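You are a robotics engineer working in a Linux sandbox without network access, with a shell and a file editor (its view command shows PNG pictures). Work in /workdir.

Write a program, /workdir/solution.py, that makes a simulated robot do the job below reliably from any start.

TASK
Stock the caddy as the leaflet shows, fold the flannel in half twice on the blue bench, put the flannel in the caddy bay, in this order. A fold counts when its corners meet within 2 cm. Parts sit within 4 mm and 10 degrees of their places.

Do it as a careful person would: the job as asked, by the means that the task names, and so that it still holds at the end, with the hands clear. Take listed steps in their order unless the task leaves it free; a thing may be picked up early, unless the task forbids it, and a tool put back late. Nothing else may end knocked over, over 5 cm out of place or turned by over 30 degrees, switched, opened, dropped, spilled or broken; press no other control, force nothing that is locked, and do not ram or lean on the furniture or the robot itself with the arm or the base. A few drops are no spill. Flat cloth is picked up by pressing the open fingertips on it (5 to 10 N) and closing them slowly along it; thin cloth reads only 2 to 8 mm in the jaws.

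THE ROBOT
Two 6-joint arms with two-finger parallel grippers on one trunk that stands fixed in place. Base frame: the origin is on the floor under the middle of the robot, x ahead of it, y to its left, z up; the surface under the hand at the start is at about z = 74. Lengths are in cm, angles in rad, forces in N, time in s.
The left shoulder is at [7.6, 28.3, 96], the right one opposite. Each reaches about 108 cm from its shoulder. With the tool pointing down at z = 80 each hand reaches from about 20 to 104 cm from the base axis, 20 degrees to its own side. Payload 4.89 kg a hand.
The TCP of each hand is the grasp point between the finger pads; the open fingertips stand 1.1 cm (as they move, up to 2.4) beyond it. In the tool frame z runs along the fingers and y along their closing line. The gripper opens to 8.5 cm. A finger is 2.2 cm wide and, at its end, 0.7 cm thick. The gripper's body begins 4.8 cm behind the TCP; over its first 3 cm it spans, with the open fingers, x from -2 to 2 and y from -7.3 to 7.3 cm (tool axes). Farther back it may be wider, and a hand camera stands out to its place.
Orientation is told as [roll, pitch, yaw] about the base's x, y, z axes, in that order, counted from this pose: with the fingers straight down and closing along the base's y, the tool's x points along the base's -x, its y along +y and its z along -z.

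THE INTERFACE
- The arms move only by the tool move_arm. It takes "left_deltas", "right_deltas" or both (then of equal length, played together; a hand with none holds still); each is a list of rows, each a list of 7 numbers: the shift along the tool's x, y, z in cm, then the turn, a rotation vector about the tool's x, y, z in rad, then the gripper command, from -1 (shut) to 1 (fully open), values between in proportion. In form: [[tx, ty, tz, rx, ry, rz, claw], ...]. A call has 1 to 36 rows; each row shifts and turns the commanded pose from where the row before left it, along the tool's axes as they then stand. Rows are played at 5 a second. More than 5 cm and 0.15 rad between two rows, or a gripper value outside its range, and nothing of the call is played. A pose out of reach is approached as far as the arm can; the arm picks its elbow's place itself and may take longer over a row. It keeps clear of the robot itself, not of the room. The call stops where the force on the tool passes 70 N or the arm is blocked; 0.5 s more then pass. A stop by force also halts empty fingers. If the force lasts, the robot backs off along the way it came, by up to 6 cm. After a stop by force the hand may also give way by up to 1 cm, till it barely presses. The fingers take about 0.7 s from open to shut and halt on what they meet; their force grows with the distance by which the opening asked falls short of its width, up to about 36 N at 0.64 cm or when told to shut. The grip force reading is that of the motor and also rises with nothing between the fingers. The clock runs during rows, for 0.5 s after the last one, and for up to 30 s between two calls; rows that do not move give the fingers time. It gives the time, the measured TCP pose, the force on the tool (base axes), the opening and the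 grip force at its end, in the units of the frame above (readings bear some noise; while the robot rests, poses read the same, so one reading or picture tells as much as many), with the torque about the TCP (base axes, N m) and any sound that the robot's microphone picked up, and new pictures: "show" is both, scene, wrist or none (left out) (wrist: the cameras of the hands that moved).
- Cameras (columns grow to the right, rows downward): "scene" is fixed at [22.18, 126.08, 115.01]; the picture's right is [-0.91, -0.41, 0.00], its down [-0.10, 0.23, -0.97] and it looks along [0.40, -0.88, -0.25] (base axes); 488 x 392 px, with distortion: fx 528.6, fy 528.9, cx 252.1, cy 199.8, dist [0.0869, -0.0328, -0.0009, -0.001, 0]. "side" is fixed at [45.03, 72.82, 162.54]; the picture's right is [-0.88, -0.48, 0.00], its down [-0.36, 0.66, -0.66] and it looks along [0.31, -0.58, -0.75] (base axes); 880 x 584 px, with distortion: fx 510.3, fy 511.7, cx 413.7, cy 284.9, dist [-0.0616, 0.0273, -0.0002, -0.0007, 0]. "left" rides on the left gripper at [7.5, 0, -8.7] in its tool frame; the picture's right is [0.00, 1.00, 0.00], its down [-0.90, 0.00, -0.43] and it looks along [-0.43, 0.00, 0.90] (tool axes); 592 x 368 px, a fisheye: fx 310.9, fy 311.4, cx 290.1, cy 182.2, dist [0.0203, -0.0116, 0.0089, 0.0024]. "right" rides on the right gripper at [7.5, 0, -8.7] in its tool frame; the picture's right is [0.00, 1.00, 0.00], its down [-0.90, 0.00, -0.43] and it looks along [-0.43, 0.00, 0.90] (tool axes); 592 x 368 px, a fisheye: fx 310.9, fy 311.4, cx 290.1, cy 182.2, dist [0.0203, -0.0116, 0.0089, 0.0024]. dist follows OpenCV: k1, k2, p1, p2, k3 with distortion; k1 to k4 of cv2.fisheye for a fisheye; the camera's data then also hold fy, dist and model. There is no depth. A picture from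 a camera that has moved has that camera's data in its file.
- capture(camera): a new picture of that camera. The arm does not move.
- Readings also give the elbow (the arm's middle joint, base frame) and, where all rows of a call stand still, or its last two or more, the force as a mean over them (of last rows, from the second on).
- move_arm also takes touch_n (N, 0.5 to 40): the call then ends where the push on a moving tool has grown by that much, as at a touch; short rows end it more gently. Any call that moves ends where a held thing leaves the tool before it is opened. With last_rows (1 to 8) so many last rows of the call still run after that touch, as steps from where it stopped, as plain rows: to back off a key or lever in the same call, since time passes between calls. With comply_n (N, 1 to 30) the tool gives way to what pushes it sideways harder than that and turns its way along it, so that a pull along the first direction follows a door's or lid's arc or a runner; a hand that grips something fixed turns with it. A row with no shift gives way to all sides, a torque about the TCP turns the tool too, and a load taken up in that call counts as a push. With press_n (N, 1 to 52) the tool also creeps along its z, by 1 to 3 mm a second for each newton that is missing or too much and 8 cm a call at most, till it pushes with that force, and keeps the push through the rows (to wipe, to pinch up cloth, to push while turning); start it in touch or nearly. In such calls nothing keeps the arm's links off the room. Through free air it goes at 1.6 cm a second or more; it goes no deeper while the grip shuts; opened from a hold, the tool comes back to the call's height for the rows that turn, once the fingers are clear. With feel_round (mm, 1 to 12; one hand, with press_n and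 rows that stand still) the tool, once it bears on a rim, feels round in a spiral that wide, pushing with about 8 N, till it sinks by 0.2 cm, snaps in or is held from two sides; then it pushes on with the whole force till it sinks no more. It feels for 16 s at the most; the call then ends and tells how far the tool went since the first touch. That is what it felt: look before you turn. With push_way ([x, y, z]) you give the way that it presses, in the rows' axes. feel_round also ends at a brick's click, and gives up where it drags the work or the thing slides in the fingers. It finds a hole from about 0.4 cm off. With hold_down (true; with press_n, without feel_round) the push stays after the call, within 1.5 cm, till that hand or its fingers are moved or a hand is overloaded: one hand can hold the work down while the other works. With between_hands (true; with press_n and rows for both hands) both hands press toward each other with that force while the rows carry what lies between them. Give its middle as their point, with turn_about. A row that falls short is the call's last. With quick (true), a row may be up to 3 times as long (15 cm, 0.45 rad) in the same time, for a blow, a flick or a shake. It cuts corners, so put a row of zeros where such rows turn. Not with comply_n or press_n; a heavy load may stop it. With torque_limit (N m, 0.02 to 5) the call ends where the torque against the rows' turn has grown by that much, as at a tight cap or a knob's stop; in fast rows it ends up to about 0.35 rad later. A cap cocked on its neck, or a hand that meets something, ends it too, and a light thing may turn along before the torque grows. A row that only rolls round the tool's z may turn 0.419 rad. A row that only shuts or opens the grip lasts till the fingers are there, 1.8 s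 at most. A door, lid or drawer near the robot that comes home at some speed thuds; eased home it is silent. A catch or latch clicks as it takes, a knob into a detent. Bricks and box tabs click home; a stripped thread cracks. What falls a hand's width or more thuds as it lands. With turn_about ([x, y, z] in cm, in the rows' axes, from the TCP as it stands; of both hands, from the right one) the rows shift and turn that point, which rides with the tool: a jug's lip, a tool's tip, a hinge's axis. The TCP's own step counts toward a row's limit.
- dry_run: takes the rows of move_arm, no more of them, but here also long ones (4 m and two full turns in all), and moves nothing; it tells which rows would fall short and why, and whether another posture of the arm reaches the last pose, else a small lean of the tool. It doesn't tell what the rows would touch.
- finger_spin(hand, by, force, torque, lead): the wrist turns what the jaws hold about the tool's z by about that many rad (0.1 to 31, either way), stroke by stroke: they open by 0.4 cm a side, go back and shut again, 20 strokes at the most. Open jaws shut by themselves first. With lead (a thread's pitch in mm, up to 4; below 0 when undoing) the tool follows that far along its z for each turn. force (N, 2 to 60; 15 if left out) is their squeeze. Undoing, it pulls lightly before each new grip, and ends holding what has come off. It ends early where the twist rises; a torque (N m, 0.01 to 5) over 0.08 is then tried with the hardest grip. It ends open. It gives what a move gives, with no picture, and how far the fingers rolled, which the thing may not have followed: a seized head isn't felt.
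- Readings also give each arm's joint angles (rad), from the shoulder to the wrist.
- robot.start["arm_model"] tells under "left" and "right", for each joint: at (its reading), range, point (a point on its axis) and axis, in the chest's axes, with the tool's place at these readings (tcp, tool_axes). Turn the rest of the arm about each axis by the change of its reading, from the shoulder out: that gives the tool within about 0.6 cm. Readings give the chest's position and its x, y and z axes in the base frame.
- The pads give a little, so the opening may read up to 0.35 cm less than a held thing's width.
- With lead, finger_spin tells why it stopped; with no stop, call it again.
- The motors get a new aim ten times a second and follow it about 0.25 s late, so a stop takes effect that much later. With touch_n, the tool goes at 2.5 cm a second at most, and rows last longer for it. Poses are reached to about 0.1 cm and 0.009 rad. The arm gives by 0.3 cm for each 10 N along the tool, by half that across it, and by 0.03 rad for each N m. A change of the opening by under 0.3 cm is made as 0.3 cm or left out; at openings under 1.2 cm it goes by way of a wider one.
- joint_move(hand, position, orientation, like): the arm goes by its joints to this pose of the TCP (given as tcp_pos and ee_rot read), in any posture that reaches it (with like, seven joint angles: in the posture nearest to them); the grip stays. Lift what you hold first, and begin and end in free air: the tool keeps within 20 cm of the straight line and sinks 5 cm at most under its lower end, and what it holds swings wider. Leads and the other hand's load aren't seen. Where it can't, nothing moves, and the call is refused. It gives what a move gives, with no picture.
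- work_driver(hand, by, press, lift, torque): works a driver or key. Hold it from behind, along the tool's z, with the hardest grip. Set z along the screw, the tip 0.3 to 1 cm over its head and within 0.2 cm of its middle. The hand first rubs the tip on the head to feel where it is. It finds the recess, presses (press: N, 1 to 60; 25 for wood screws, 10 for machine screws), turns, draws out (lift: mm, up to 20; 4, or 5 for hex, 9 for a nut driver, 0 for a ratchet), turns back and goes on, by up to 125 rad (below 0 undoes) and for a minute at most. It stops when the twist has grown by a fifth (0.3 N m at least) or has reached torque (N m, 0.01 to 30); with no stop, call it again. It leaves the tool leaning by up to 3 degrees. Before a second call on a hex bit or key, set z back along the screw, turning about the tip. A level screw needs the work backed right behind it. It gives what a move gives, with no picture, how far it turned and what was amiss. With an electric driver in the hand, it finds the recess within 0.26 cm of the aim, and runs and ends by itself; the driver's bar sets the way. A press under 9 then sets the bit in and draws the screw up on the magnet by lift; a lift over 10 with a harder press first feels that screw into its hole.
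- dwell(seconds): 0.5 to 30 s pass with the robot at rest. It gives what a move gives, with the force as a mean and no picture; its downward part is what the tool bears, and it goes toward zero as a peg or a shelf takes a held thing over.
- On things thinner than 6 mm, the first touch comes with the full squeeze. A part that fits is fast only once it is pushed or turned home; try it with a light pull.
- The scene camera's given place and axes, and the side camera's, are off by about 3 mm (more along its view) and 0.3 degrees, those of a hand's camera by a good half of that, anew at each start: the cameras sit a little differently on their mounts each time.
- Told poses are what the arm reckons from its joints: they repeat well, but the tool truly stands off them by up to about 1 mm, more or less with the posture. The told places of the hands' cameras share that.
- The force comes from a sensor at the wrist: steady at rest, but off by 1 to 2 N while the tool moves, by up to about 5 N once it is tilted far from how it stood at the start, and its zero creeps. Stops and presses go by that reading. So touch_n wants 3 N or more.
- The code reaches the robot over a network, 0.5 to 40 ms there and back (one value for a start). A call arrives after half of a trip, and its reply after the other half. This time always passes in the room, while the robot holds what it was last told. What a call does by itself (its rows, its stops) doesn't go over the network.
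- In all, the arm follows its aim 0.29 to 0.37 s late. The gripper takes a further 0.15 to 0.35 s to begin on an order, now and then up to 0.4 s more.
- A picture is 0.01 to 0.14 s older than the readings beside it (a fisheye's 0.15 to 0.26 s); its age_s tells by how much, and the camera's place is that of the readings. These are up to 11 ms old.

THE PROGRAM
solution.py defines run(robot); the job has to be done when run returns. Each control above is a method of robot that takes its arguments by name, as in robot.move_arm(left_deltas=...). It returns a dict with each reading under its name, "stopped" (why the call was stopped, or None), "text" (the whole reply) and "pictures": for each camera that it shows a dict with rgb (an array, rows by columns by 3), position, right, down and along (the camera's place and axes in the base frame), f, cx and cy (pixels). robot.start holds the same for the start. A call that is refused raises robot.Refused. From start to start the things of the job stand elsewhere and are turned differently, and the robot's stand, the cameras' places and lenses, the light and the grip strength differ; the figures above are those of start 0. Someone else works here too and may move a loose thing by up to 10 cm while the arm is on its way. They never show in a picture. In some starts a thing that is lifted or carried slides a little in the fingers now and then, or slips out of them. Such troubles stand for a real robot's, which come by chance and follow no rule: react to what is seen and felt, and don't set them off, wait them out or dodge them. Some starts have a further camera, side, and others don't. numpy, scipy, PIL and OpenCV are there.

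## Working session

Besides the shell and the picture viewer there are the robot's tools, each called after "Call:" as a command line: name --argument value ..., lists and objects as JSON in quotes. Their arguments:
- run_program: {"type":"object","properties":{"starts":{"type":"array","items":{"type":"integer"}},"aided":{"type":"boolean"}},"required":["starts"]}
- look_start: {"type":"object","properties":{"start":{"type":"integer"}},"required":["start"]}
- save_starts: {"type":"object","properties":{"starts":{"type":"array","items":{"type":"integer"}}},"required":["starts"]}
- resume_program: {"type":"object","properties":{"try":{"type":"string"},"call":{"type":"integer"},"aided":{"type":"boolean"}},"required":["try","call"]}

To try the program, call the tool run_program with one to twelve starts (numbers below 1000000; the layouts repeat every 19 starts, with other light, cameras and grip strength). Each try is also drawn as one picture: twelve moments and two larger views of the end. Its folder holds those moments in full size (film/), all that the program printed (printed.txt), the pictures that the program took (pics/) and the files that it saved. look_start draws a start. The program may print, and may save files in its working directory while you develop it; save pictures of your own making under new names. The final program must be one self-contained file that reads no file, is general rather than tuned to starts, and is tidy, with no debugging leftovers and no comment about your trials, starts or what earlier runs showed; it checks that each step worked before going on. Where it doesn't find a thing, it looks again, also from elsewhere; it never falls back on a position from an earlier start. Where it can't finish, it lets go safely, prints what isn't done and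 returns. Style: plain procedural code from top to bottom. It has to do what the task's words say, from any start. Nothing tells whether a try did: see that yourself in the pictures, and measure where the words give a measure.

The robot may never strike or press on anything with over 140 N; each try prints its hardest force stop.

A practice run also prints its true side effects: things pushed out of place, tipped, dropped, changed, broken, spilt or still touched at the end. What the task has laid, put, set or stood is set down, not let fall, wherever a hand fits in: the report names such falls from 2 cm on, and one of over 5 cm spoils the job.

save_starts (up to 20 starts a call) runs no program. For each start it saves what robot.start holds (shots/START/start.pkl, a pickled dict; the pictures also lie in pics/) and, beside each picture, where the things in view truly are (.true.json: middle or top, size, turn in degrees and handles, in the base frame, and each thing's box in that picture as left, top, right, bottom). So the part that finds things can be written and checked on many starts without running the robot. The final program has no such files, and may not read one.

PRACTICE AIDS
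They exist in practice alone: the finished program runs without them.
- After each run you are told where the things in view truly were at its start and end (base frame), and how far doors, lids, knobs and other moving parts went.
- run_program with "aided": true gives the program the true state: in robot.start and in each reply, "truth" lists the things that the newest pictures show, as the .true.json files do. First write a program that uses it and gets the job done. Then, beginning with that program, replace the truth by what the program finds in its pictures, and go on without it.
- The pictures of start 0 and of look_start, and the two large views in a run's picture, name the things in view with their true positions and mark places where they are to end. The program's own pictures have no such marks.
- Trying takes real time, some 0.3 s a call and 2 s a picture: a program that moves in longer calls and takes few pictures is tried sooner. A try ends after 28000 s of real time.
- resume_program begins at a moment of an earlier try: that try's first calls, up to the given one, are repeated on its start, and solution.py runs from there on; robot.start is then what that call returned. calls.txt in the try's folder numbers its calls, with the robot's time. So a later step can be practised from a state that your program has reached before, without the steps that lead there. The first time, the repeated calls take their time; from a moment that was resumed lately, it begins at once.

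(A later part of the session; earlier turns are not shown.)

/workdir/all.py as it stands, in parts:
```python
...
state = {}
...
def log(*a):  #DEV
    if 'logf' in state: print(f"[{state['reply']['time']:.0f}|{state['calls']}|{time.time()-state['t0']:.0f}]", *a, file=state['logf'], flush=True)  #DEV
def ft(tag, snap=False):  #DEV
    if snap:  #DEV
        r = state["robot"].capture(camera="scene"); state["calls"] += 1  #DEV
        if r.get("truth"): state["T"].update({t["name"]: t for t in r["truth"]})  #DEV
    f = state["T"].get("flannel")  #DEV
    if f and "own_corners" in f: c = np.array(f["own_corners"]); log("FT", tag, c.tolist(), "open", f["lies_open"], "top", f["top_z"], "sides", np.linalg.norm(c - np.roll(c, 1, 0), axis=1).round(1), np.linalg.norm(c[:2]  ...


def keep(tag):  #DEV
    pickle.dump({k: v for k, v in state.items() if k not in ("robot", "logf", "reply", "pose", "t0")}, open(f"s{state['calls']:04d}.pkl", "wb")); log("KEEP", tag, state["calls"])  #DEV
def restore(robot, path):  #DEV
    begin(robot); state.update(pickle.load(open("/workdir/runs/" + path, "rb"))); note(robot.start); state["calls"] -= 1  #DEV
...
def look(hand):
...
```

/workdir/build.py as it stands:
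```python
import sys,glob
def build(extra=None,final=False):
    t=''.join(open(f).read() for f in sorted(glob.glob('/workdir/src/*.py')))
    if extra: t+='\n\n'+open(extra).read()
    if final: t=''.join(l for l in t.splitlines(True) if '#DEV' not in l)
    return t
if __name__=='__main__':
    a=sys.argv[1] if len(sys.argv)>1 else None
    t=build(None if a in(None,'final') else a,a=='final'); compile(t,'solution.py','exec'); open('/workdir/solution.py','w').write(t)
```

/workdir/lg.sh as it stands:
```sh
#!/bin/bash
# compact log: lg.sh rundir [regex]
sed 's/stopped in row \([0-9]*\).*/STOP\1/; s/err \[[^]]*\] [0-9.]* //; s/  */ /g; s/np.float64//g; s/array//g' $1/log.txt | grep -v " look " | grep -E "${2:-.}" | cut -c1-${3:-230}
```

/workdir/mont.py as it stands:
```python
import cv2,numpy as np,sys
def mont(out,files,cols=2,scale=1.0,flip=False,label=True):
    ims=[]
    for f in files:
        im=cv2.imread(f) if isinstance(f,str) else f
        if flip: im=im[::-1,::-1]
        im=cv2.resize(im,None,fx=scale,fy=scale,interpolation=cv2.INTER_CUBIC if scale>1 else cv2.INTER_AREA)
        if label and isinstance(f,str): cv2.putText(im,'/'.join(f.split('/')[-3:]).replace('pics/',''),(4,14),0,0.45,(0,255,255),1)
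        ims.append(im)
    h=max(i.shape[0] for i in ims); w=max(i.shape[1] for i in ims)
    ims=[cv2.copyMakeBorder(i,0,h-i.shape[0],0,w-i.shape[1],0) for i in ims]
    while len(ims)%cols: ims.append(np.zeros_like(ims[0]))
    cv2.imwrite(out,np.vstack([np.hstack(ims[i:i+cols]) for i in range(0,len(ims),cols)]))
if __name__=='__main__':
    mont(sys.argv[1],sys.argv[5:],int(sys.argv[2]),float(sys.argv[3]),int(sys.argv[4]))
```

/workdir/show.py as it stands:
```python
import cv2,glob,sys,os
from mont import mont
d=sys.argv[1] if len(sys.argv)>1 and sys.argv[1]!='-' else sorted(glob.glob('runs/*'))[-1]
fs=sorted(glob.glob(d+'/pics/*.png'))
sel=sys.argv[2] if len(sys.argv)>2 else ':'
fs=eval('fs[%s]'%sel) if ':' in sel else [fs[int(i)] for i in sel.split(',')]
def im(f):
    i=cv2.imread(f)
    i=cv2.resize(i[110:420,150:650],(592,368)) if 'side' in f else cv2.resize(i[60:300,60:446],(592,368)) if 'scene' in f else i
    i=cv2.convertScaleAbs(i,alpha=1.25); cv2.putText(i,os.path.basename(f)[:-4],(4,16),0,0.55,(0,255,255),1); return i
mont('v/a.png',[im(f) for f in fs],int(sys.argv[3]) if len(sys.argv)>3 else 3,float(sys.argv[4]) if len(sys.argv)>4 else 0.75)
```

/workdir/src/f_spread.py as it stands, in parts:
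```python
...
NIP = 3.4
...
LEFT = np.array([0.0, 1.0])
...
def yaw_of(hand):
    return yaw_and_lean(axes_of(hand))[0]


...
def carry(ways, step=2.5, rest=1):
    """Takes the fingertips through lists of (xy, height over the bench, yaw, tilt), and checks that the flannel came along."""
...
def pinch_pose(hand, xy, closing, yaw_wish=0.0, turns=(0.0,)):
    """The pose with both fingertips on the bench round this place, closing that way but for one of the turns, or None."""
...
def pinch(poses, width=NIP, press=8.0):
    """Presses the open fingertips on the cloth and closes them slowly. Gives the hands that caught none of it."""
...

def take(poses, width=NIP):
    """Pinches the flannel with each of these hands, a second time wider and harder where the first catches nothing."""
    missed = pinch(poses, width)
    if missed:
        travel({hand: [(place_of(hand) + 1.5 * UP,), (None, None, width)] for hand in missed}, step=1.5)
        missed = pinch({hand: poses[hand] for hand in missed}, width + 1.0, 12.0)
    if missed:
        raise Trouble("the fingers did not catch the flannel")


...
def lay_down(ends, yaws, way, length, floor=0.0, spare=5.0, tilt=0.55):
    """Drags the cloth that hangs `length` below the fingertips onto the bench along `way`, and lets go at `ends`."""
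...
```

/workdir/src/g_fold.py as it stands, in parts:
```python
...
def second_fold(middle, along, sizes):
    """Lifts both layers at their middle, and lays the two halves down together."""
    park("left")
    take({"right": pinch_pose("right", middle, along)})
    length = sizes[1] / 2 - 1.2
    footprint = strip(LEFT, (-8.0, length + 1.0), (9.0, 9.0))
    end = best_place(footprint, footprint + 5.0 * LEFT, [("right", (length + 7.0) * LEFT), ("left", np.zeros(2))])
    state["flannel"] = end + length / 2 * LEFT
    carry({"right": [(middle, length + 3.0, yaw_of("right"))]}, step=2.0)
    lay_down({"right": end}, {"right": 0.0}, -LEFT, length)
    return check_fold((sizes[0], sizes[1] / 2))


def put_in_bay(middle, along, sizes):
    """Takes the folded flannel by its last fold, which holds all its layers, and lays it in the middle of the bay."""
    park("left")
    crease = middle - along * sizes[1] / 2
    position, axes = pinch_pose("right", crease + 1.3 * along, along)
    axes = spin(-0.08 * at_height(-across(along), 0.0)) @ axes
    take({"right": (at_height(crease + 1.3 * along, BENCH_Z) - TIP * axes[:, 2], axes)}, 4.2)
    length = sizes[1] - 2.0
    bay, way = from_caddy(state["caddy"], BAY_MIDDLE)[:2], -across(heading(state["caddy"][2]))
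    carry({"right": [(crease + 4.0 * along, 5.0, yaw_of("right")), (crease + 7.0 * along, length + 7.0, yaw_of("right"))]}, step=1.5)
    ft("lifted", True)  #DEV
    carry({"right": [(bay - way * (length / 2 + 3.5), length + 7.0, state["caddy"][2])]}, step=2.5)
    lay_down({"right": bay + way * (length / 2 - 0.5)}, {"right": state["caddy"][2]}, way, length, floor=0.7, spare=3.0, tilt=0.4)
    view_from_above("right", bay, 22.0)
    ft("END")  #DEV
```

Call:
resume_program --try "017_start0" --call 324 --aided true

```text
start 0: the program ran to its end; ended at 622 s after 43 calls; force stops 0; side effects: none; picture: runs/018_start0/film.png
truly, at the start (base frame, cm): cream jar middle [77.6, 42.9, 76.3], turned -107.0 degrees; welt brush middle [89.7, 31.7, 75.9], turned -58.0 degrees; suede eraser middle [73.2, 13.4, 75.7], turned 69.0 degrees; white dauber middle [62.6, 19.9, 76.9], turned -127.0 degrees; red dauber middle [77.7, 27.4, 76.9], turned 180.0 degrees; flannel middle [91.1, 15.1, 75.8], its own corners [[97.4, 22.6, 74.4], [95.0, 13.3, 74.1], [95.9, 4.3, 76.1], [80.1, 21.1, 74.1]], 28% lying open; blue bench top [94.7, -9.7, 74.0], turned -90.0 degrees; caddy bay top [86.2, -43.2, 74.5], turned -90.0 degrees; dauber block middle [67.2, 7.3, 75.0], turned -90.0 degrees; shine caddy middle [82.4, -43.2, 75.5], turned -90.0 degrees
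truly, at the end (base frame, cm): cream jar middle [70.9, -35.3, 76.8], turned -137.0 degrees; welt brush middle [72.9, -44.5, 76.4], turned -90.0 degrees; suede eraser middle [68.9, -44.3, 76.2], turned 90.0 degrees; white dauber middle [69.0, -51.7, 77.3], turned -142.0 degrees; red dauber middle [72.9, -51.7, 77.3], turned 156.0 degrees; flannel middle [83.1, -6.6, 74.9], its own corners [[88.0, 2.2, 74.1], [90.1, -1.9, 74.1], [88.4, -3.7, 74.1], [87.2, -0.7, 78.3]], 24% lying open; blue bench top [94.7, -9.7, 74.0], turned -90.0 degrees; caddy bay top [86.2, -43.2, 74.5], turned -90.0 degrees; dauber block middle [67.2, 7.3, 75.0], turned -90.0 degrees
```

```bash
cd /workdir; ./lg.sh runs/018_start0 "EXP|FT|PINCH|BOX|SPAN|TEXT|KEEP|place|END"; python3 show.py - 1: 5 0.6
```

```text
[538|325|5] EXP 8 7.0 4.0
[554|328|59] PINCH right [84.26 -0.57] 7.0 h -0.54 w 0.39 9.7 ypl [-0.08 0. 0. ]
[554|330|61] FT pinched [[93.2, 12.3, 74.1], [91.5, -12.5, 75.0], [90.8, -11.7, 76.1], [91.8, 9.5, 76.4]] open 0.42 top 77.7 sides [ 3.9 24.9 1.5 21.2] [24.2 22. ]
[559|333|80] FT restored [[93.4, 13.3, 74.1], [91.6, -13.9, 75.0], [91.0, -13.2, 76.0], [92.3, 10.6, 76.4]] open 0.46 top 76.5 sides [ 3.7 27.3 1.4 23.8] [26.7 24.5]
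[559|333|80] EXP 4.0 6.0 4.0
[569|336|130] PINCH right [80.31 -0.23] 6.0 h -0.29 w 0.36 35.4 ypl [-0.07 -0. -0. ]
[569|338|132] FT pinched [[91.7, 13.0, 74.1], [90.2, -13.7, 75.1], [89.7, -12.8, 76.0], [90.5, 10.0, 76.5]] open 0.41 top 77.4 sides [ 4. 26.8 1.4 22.8] [25.9 23.7]
[575|341|155] FT restored [[92.6, 13.5, 74.1], [90.8, -14.3, 75.0], [90.2, -13.6, 76.0], [91.2, 10.6, 76.4]] open 0.46 top 76.9 sides [ 4. 27.9 1.4 24.2] [27.3 24.9]
[585|344|181] PINCH right [78. -0.04] 5.5 h -0.19 w 0.36 36.0 ypl [-0.08 0. 0. ]
[585|346|183] FT pinched [[90.5, 13.8, 74.1], [89.1, -14.0, 75.0], [88.5, -13.0, 75.9], [89.6, 10.7, 76.5]] open 0.43 top 77.1 sides [ 4. 27.8 1.5 23.7] [26.9 24.8]
[587|349|194] FT lift [[90.3, 13.7, 74.1], [88.8, -13.9, 75.0], [88.3, -12.7, 75.9], [89.4, 10.6, 76.4]] open 0.42 top 79.2 sides [ 4. 27.7 1.6 23.3] [26.5 24.5]
[589|352|201] FT released [[90.3, 13.7, 74.1], [88.9, -14.0, 75.0], [88.2, -12.8, 76.0], [89.5, 10.6, 76.4]] open 0.42 top 78.6 sides [ 3.9 27.7 1.7 23.4] [26.7 24.6]
[598|355|225] PINCH right [83.79 -0.51] 5.0 h -0.11 w 0.36 34.8 ypl [-0.08 0. 0. ]
[598|356|226] FT pinched [[90.1, 10.9, 74.1], [89.4, -12.1, 75.0], [88.7, -10.7, 76.1], [89.6, 7.9, 76.5]] open 0.34 top 78.6 sides [ 3.9 23. 1.9 18.6] [21.7 20.1]
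[598|356|226] KEEP two 356
[601|358|237] FT lifted [[89.4, 0.6, 77.9], [89.1, -3.7, 78.9], [87.4, -4.7, 80.6], [89.5, 2.4, 81.1]] open 0.09 top 94.4 sides [3.7 4.4 2.6 7.4] [6.3 6.5]
[603|360|247] FT hang [[88.7, 10.6, 76.6], [87.8, 6.3, 77.4], [86.3, 5.4, 78.9], [88.6, 12.4, 79.9]] open 0.09 top 92.7 sides [3.8 4.5 2.3 7.4] [6.2 6.6]
[608|362|275] FT laid [[87.7, 1.9, 74.1], [89.9, -2.0, 74.1], [88.4, -3.7, 74.1], [87.0, -0.9, 78.5]] open 0.22 top 79.0 sides [5.3 4.5 2.3 5.4] [5.6 5.4]
[622|367|307] FT overview [[88.0, 2.2, 74.1], [90.1, -1.9, 74.1], [88.4, -3.7, 74.1], [87.2, -0.7, 78.3]] open 0.24 top 78.3 sides [5.2 4.6 2.5 5.3] [5.9 5.2]
[622|367|307] BOX [83.04 -6.61] [-0.12 0.99] [15.76 14.4 ] [1.12 0.62 1.14 2.04]
[622|367|307] KEEP fold2 367
```

View /workdir/v/a.png

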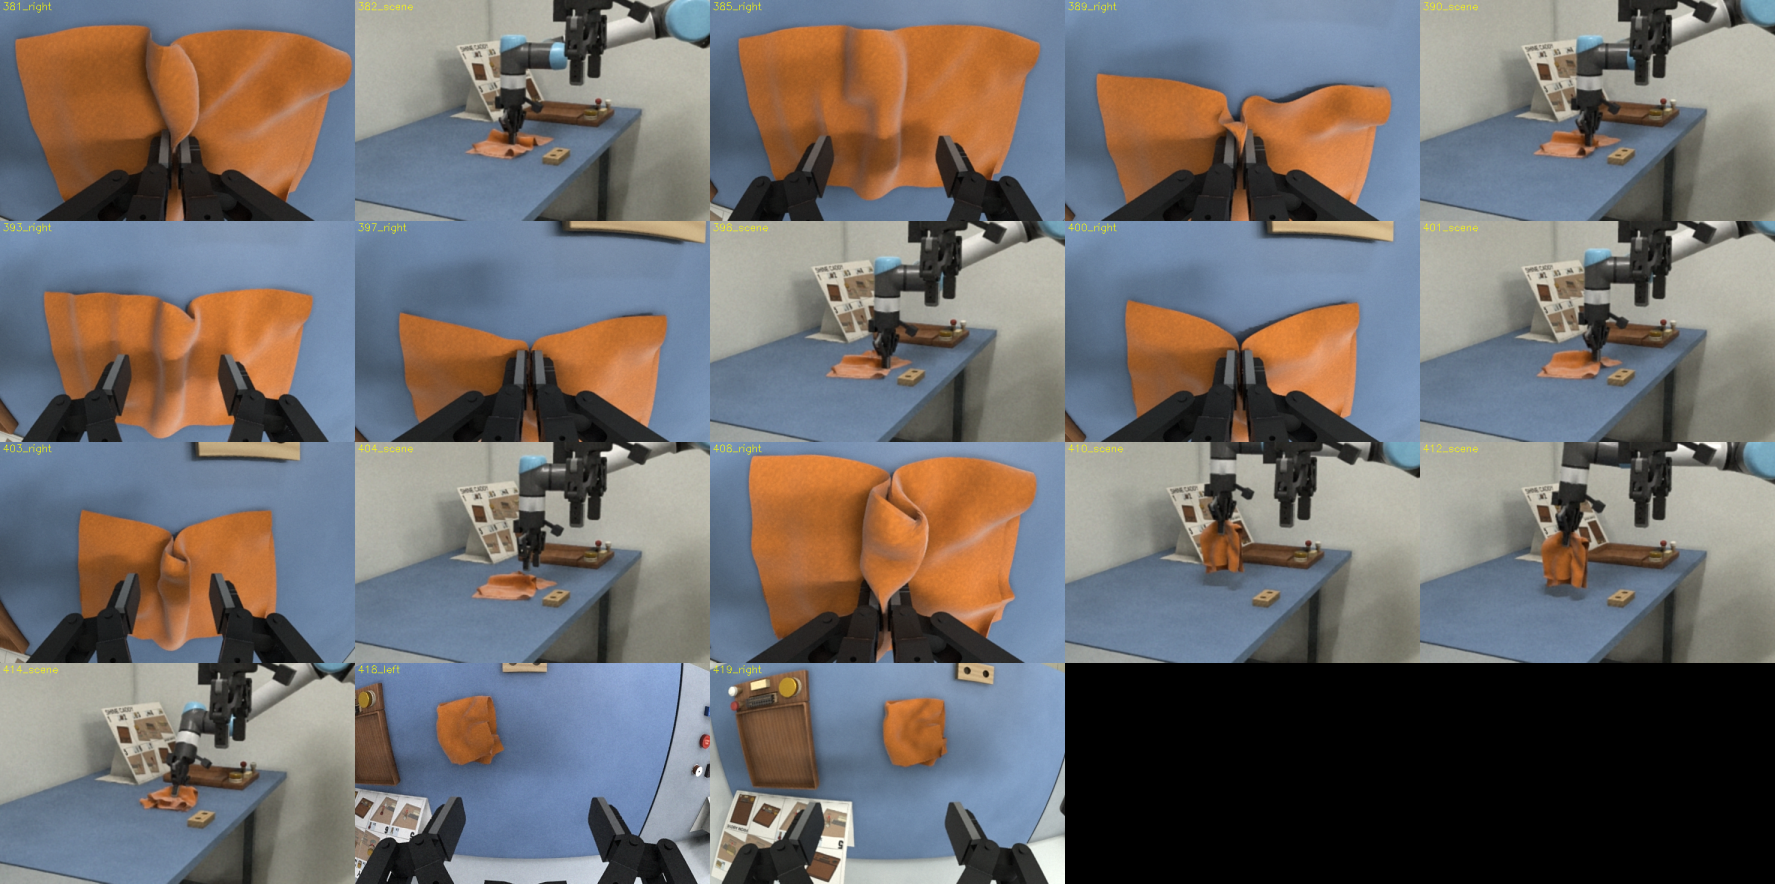

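```bash
cd /workdir && ./lg.sh runs/017_start0 "\|348\|" 400; python3 - <<'E'
p='/workdir/src/g_fold.py'; s=open(p).read()
s=s.replace('''    take({"right": pinch_pose("right", middle, along)})
    length = sizes[1] / 2 - 1.2''','''    take({"right": pinch_pose("right", middle, along)}, 6.0, 4.0)
    ft("pinched", True)  #DEV
    length = sizes[1] / 2 - 2.0''')
s=s.replace('''lay_down({"right": end}, {"right": 0.0}, -LEFT, length)''','''lay_down({"right": end}, {"right": 0.0}, -LEFT, length + 1.0, spare=7.0)''')
s=s.replace('''    carry({"right": [(middle, length + 3.0, yaw_of("right"))]}, step=2.0)''','''    carry({"right": [(middle, length + 4.0, yaw_of("right"))]}, step=1.5)''')
s=s.replace('''    length = sizes[1] - 2.0
''','''    look("right"); ft("pinched")  #DEV
    length = sizes[1] - 1.0
''')
open(p,'w').write(s)
p='/workdir/src/f_spread.py'; s=open(p).read()
s=s.replace('''def take(poses, width=NIP):''','''def take(poses, width=NIP, press=8.0):''').replace("    missed = pinch(poses, width)\n","    missed = pinch(poses, width, press)\n").replace("width + 1.0, 12.0)","width + 1.0, press + 4.0)")
open(p,'w').write(s)
E
cat > dev/e17.py <<'E'
def run(robot):
    restore(robot, "017_start0/s0324.pkl"); state["lenient"] = True
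    try:
        box = second_fold(*state["box"]); state["box"] = box; keep("fold2")
        put_in_bay(*box)
    except Trouble as t:
        log("END", t); ft("trouble", True); look("right")
E
python3 build.py dev/e17.py
```

```text
[602|348|306] mv right [ 86.19 -47.53 81.73] ypl [ 0. -0.01 0.32] F [0.6, -0.7, 0.6] M [-3. 12.3 0.9] w 0.31 11.3 STOP18
[602|348|306] END an arm was stopped while it carried the flannel
```

Call:
resume_program --try "017_start0" --call 324 --aided true

```text
start 0: the program ran to its end; ended at 600 s after 28 calls; force stops 0; side effects: flannel is still touched; picture: runs/019_start0/film.png
truly, at the start (base frame, cm): cream jar middle [77.6, 42.9, 76.3], turned -107.0 degrees; welt brush middle [89.7, 31.7, 75.9], turned -58.0 degrees; suede eraser middle [73.2, 13.4, 75.7], turned 69.0 degrees; white dauber middle [62.6, 19.9, 76.9], turned -127.0 degrees; red dauber middle [77.7, 27.4, 76.9], turned 180.0 degrees; flannel middle [91.1, 15.1, 75.8], its own corners [[97.4, 22.6, 74.4], [95.0, 13.3, 74.1], [95.9, 4.3, 76.1], [80.1, 21.1, 74.1]], 28% lying open; blue bench top [94.7, -9.7, 74.0], turned -90.0 degrees; caddy bay top [86.2, -43.2, 74.5], turned -90.0 degrees; dauber block middle [67.2, 7.3, 75.0], turned -90.0 degrees; shine caddy middle [82.4, -43.2, 75.5], turned -90.0 degrees
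truly, at the end (base frame, cm): cream jar middle [70.9, -35.3, 76.8], turned -137.0 degrees; welt brush middle [72.9, -44.5, 76.4], turned -90.0 degrees; suede eraser middle [68.9, -44.3, 76.2], turned 90.0 degrees; white dauber middle [69.0, -51.7, 77.3], turned -142.0 degrees; red dauber middle [72.9, -51.7, 77.3], turned 156.0 degrees; flannel middle [86.1, -42.2, 76.7], its own corners [[94.3, -33.5, 74.7], [91.0, -40.5, 75.3], [89.3, -38.6, 75.2], [93.7, -37.9, 76.7]], 23% lying open; blue bench top [94.7, -9.7, 74.0], turned -90.0 degrees; caddy bay top [86.2, -43.2, 74.5], turned -90.0 degrees; shine caddy middle [82.4, -43.2, 75.5], turned -90.0 degrees; leaflet middle [111.4, -44.8, 87.3], turned -93.0 degrees; laces middle [72.2, 66.5, 74.9], turned -85.0 degrees
```

```bash
cd /workdir; ./lg.sh runs/019_start0 "EXP|FT|PINCH|BOX|SPAN|TEXT|KEEP|place|END"; python3 show.py - 1: 4 0.7
```

```text
[553|328|51] PINCH right [84.42 -0.55] 6.0 h -0.31 w 0.31 10.9 ypl [-0.08 -0. 0.01]
[553|329|52] FT pinched [[93.5, 12.3, 74.1], [91.3, -12.8, 75.0], [90.6, -11.9, 76.1], [92.1, 9.6, 76.4]] open 0.42 top 77.6 sides [ 3.8 25.2 1.6 21.6] [24.5 22.5]
[553|329|52] place [ 83. -10.] room 5.0 inside 15.2 far 93
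[559|332|77] FT hang [[90.7, 10.7, 74.4], [87.8, 8.0, 77.7], [85.7, 7.7, 78.5], [91.0, 13.1, 79.5]] open 0.1 top 92.3 sides [5.6 5.2 2.3 7.6] [7.1 6.3]
[564|334|109] FT laid [[90.8, 5.0, 74.2], [88.2, -1.9, 74.9], [89.8, -2.6, 74.1], [90.5, 0.9, 76.4]] open 0.26 top 78.1 sides [4.7 7.4 1.9 4.2] [7.7 3.9]
[572|339|131] FT overview [[90.8, 5.0, 74.2], [88.2, -1.9, 74.9], [89.8, -2.6, 74.1], [90.5, 1.0, 76.3]] open 0.27 top 78.1 sides [4.5 7.4 1.9 4.3] [7.7 4. ]
[572|339|131] BOX [83.16 -3.38] [-0.02 1. ] [16.04 15.81] [0.06 2.74 0.48 0.71]
[572|339|131] KEEP fold2 339
[587|343|163] PINCH right [83.45 -9.95] 4.2 h 0.46 w 0.39 35.7 ypl [ 0.02 0.01 -0.08]
[587|344|164] FT pinched [[90.3, 3.8, 74.1], [88.2, -2.9, 74.8], [90.0, -3.4, 74.1], [90.3, -0.7, 76.7]] open 0.23 top 78.4 sides [5.2 7.1 2. 3.8] [7.2 3.6]
[591|346|188] FT lifted [[90.2, -3.0, 81.6], [85.6, -6.1, 86.1], [83.3, -7.2, 85.1], [90.0, -1.6, 86.5]] open 0.11 top 98.3 sides [5.1 7.1 2.7 8.8] [8.8 6.3]
[596|349|209] FT hang [[93.1, -29.9, 77.7], [88.6, -32.6, 82.3], [86.4, -33.7, 81.3], [93.0, -28.4, 82.6]] open 0.11 top 94.5 sides [5.1 7. 2.7 8.6] [8.5 6.1]
[600|350|232] END an arm was stopped while it carried the flannel
[600|351|232] FT trouble [[94.3, -33.5, 74.7], [91.0, -40.5, 75.3], [89.3, -38.6, 75.2], [93.7, -37.9, 76.7]] open 0.23 top 81.0 sides [4.9 7.8 2.6 4.7] [7.2 4. ]
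```

View /workdir/v/a.png

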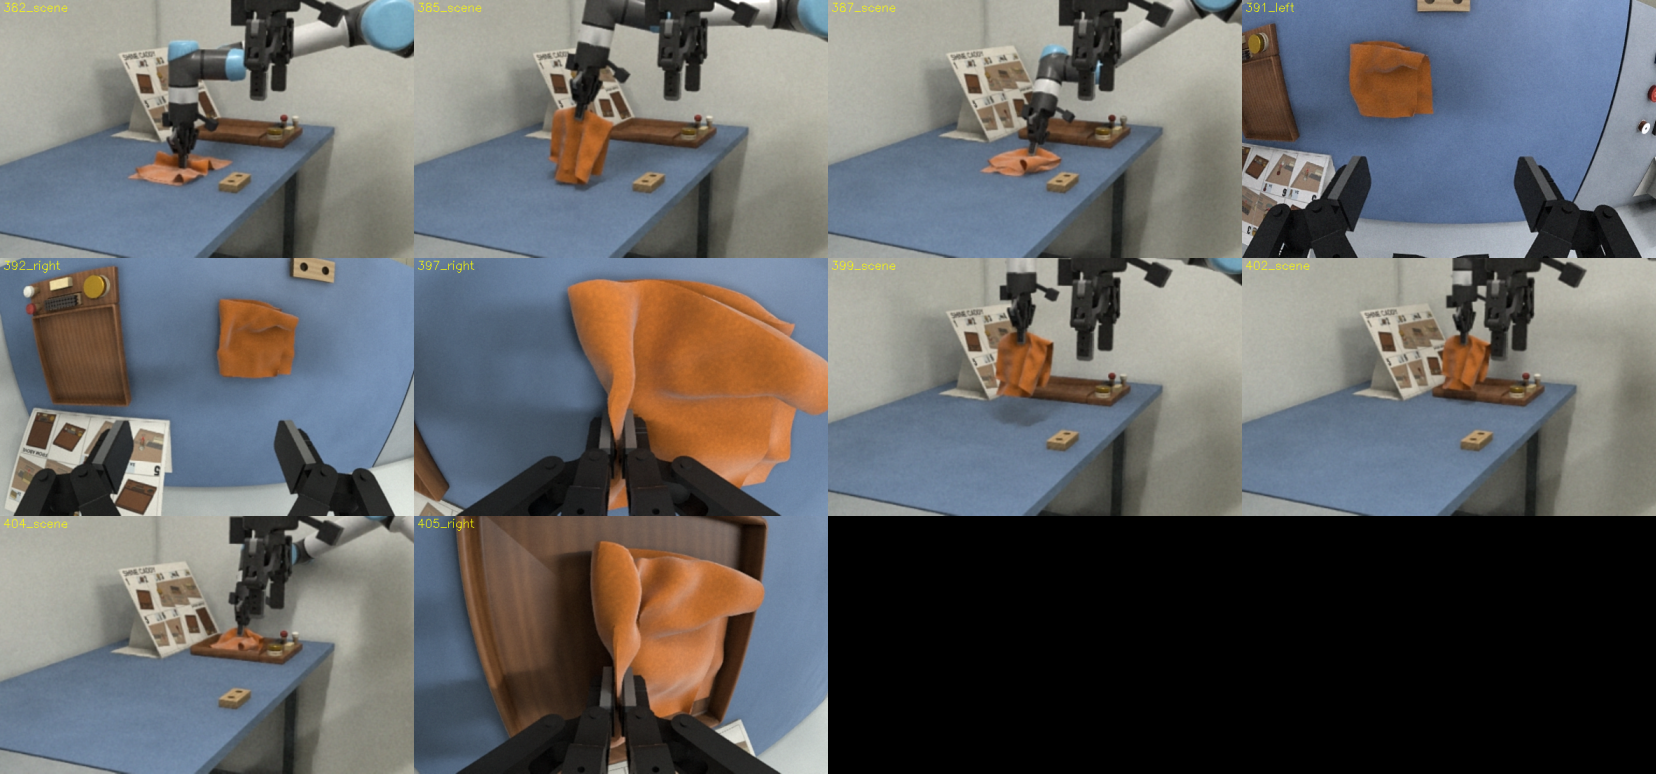

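```bash
cd /workdir && ls && wc -l src/*.py dev/*.py
```

```text
all.py
build.py
dev
devcam.py
lg.sh
mont.py
off.py
pics
runs
shots
show.py
solution.py
src
src_old1
src_old2
start0
t1.py
t10.py
t2.py
t3.py
t4.py
t5.py
t6.py
t7.py
t8.py
t9.py
truth.py
v
  350 src/a_core.py
  108 src/b_caddy.py
  145 src/c_parts.py
  285 src/d_stock.py
  143 src/e_flannel.py
  163 src/f_spread.py
   70 src/g_fold.py
   49 dev/_x.py
   37 dev/c1.py
  109 dev/c2.py
   17 dev/c2b.py
   19 dev/c3b.py
   90 dev/clib.py
   14 dev/dlib.py
   17 dev/e1.py
   53 dev/e14.py
   10 dev/e15.py
   22 dev/e16.py
    7 dev/e17.py
   21 dev/e2.py
   17 dev/e3.py
   48 dev/lib0.py
   95 dev/lib1.py
    8 dev/m1.py
   10 dev/m2.py
    8 dev/m3.py
   35 dev/p1.py
 1950 total
```

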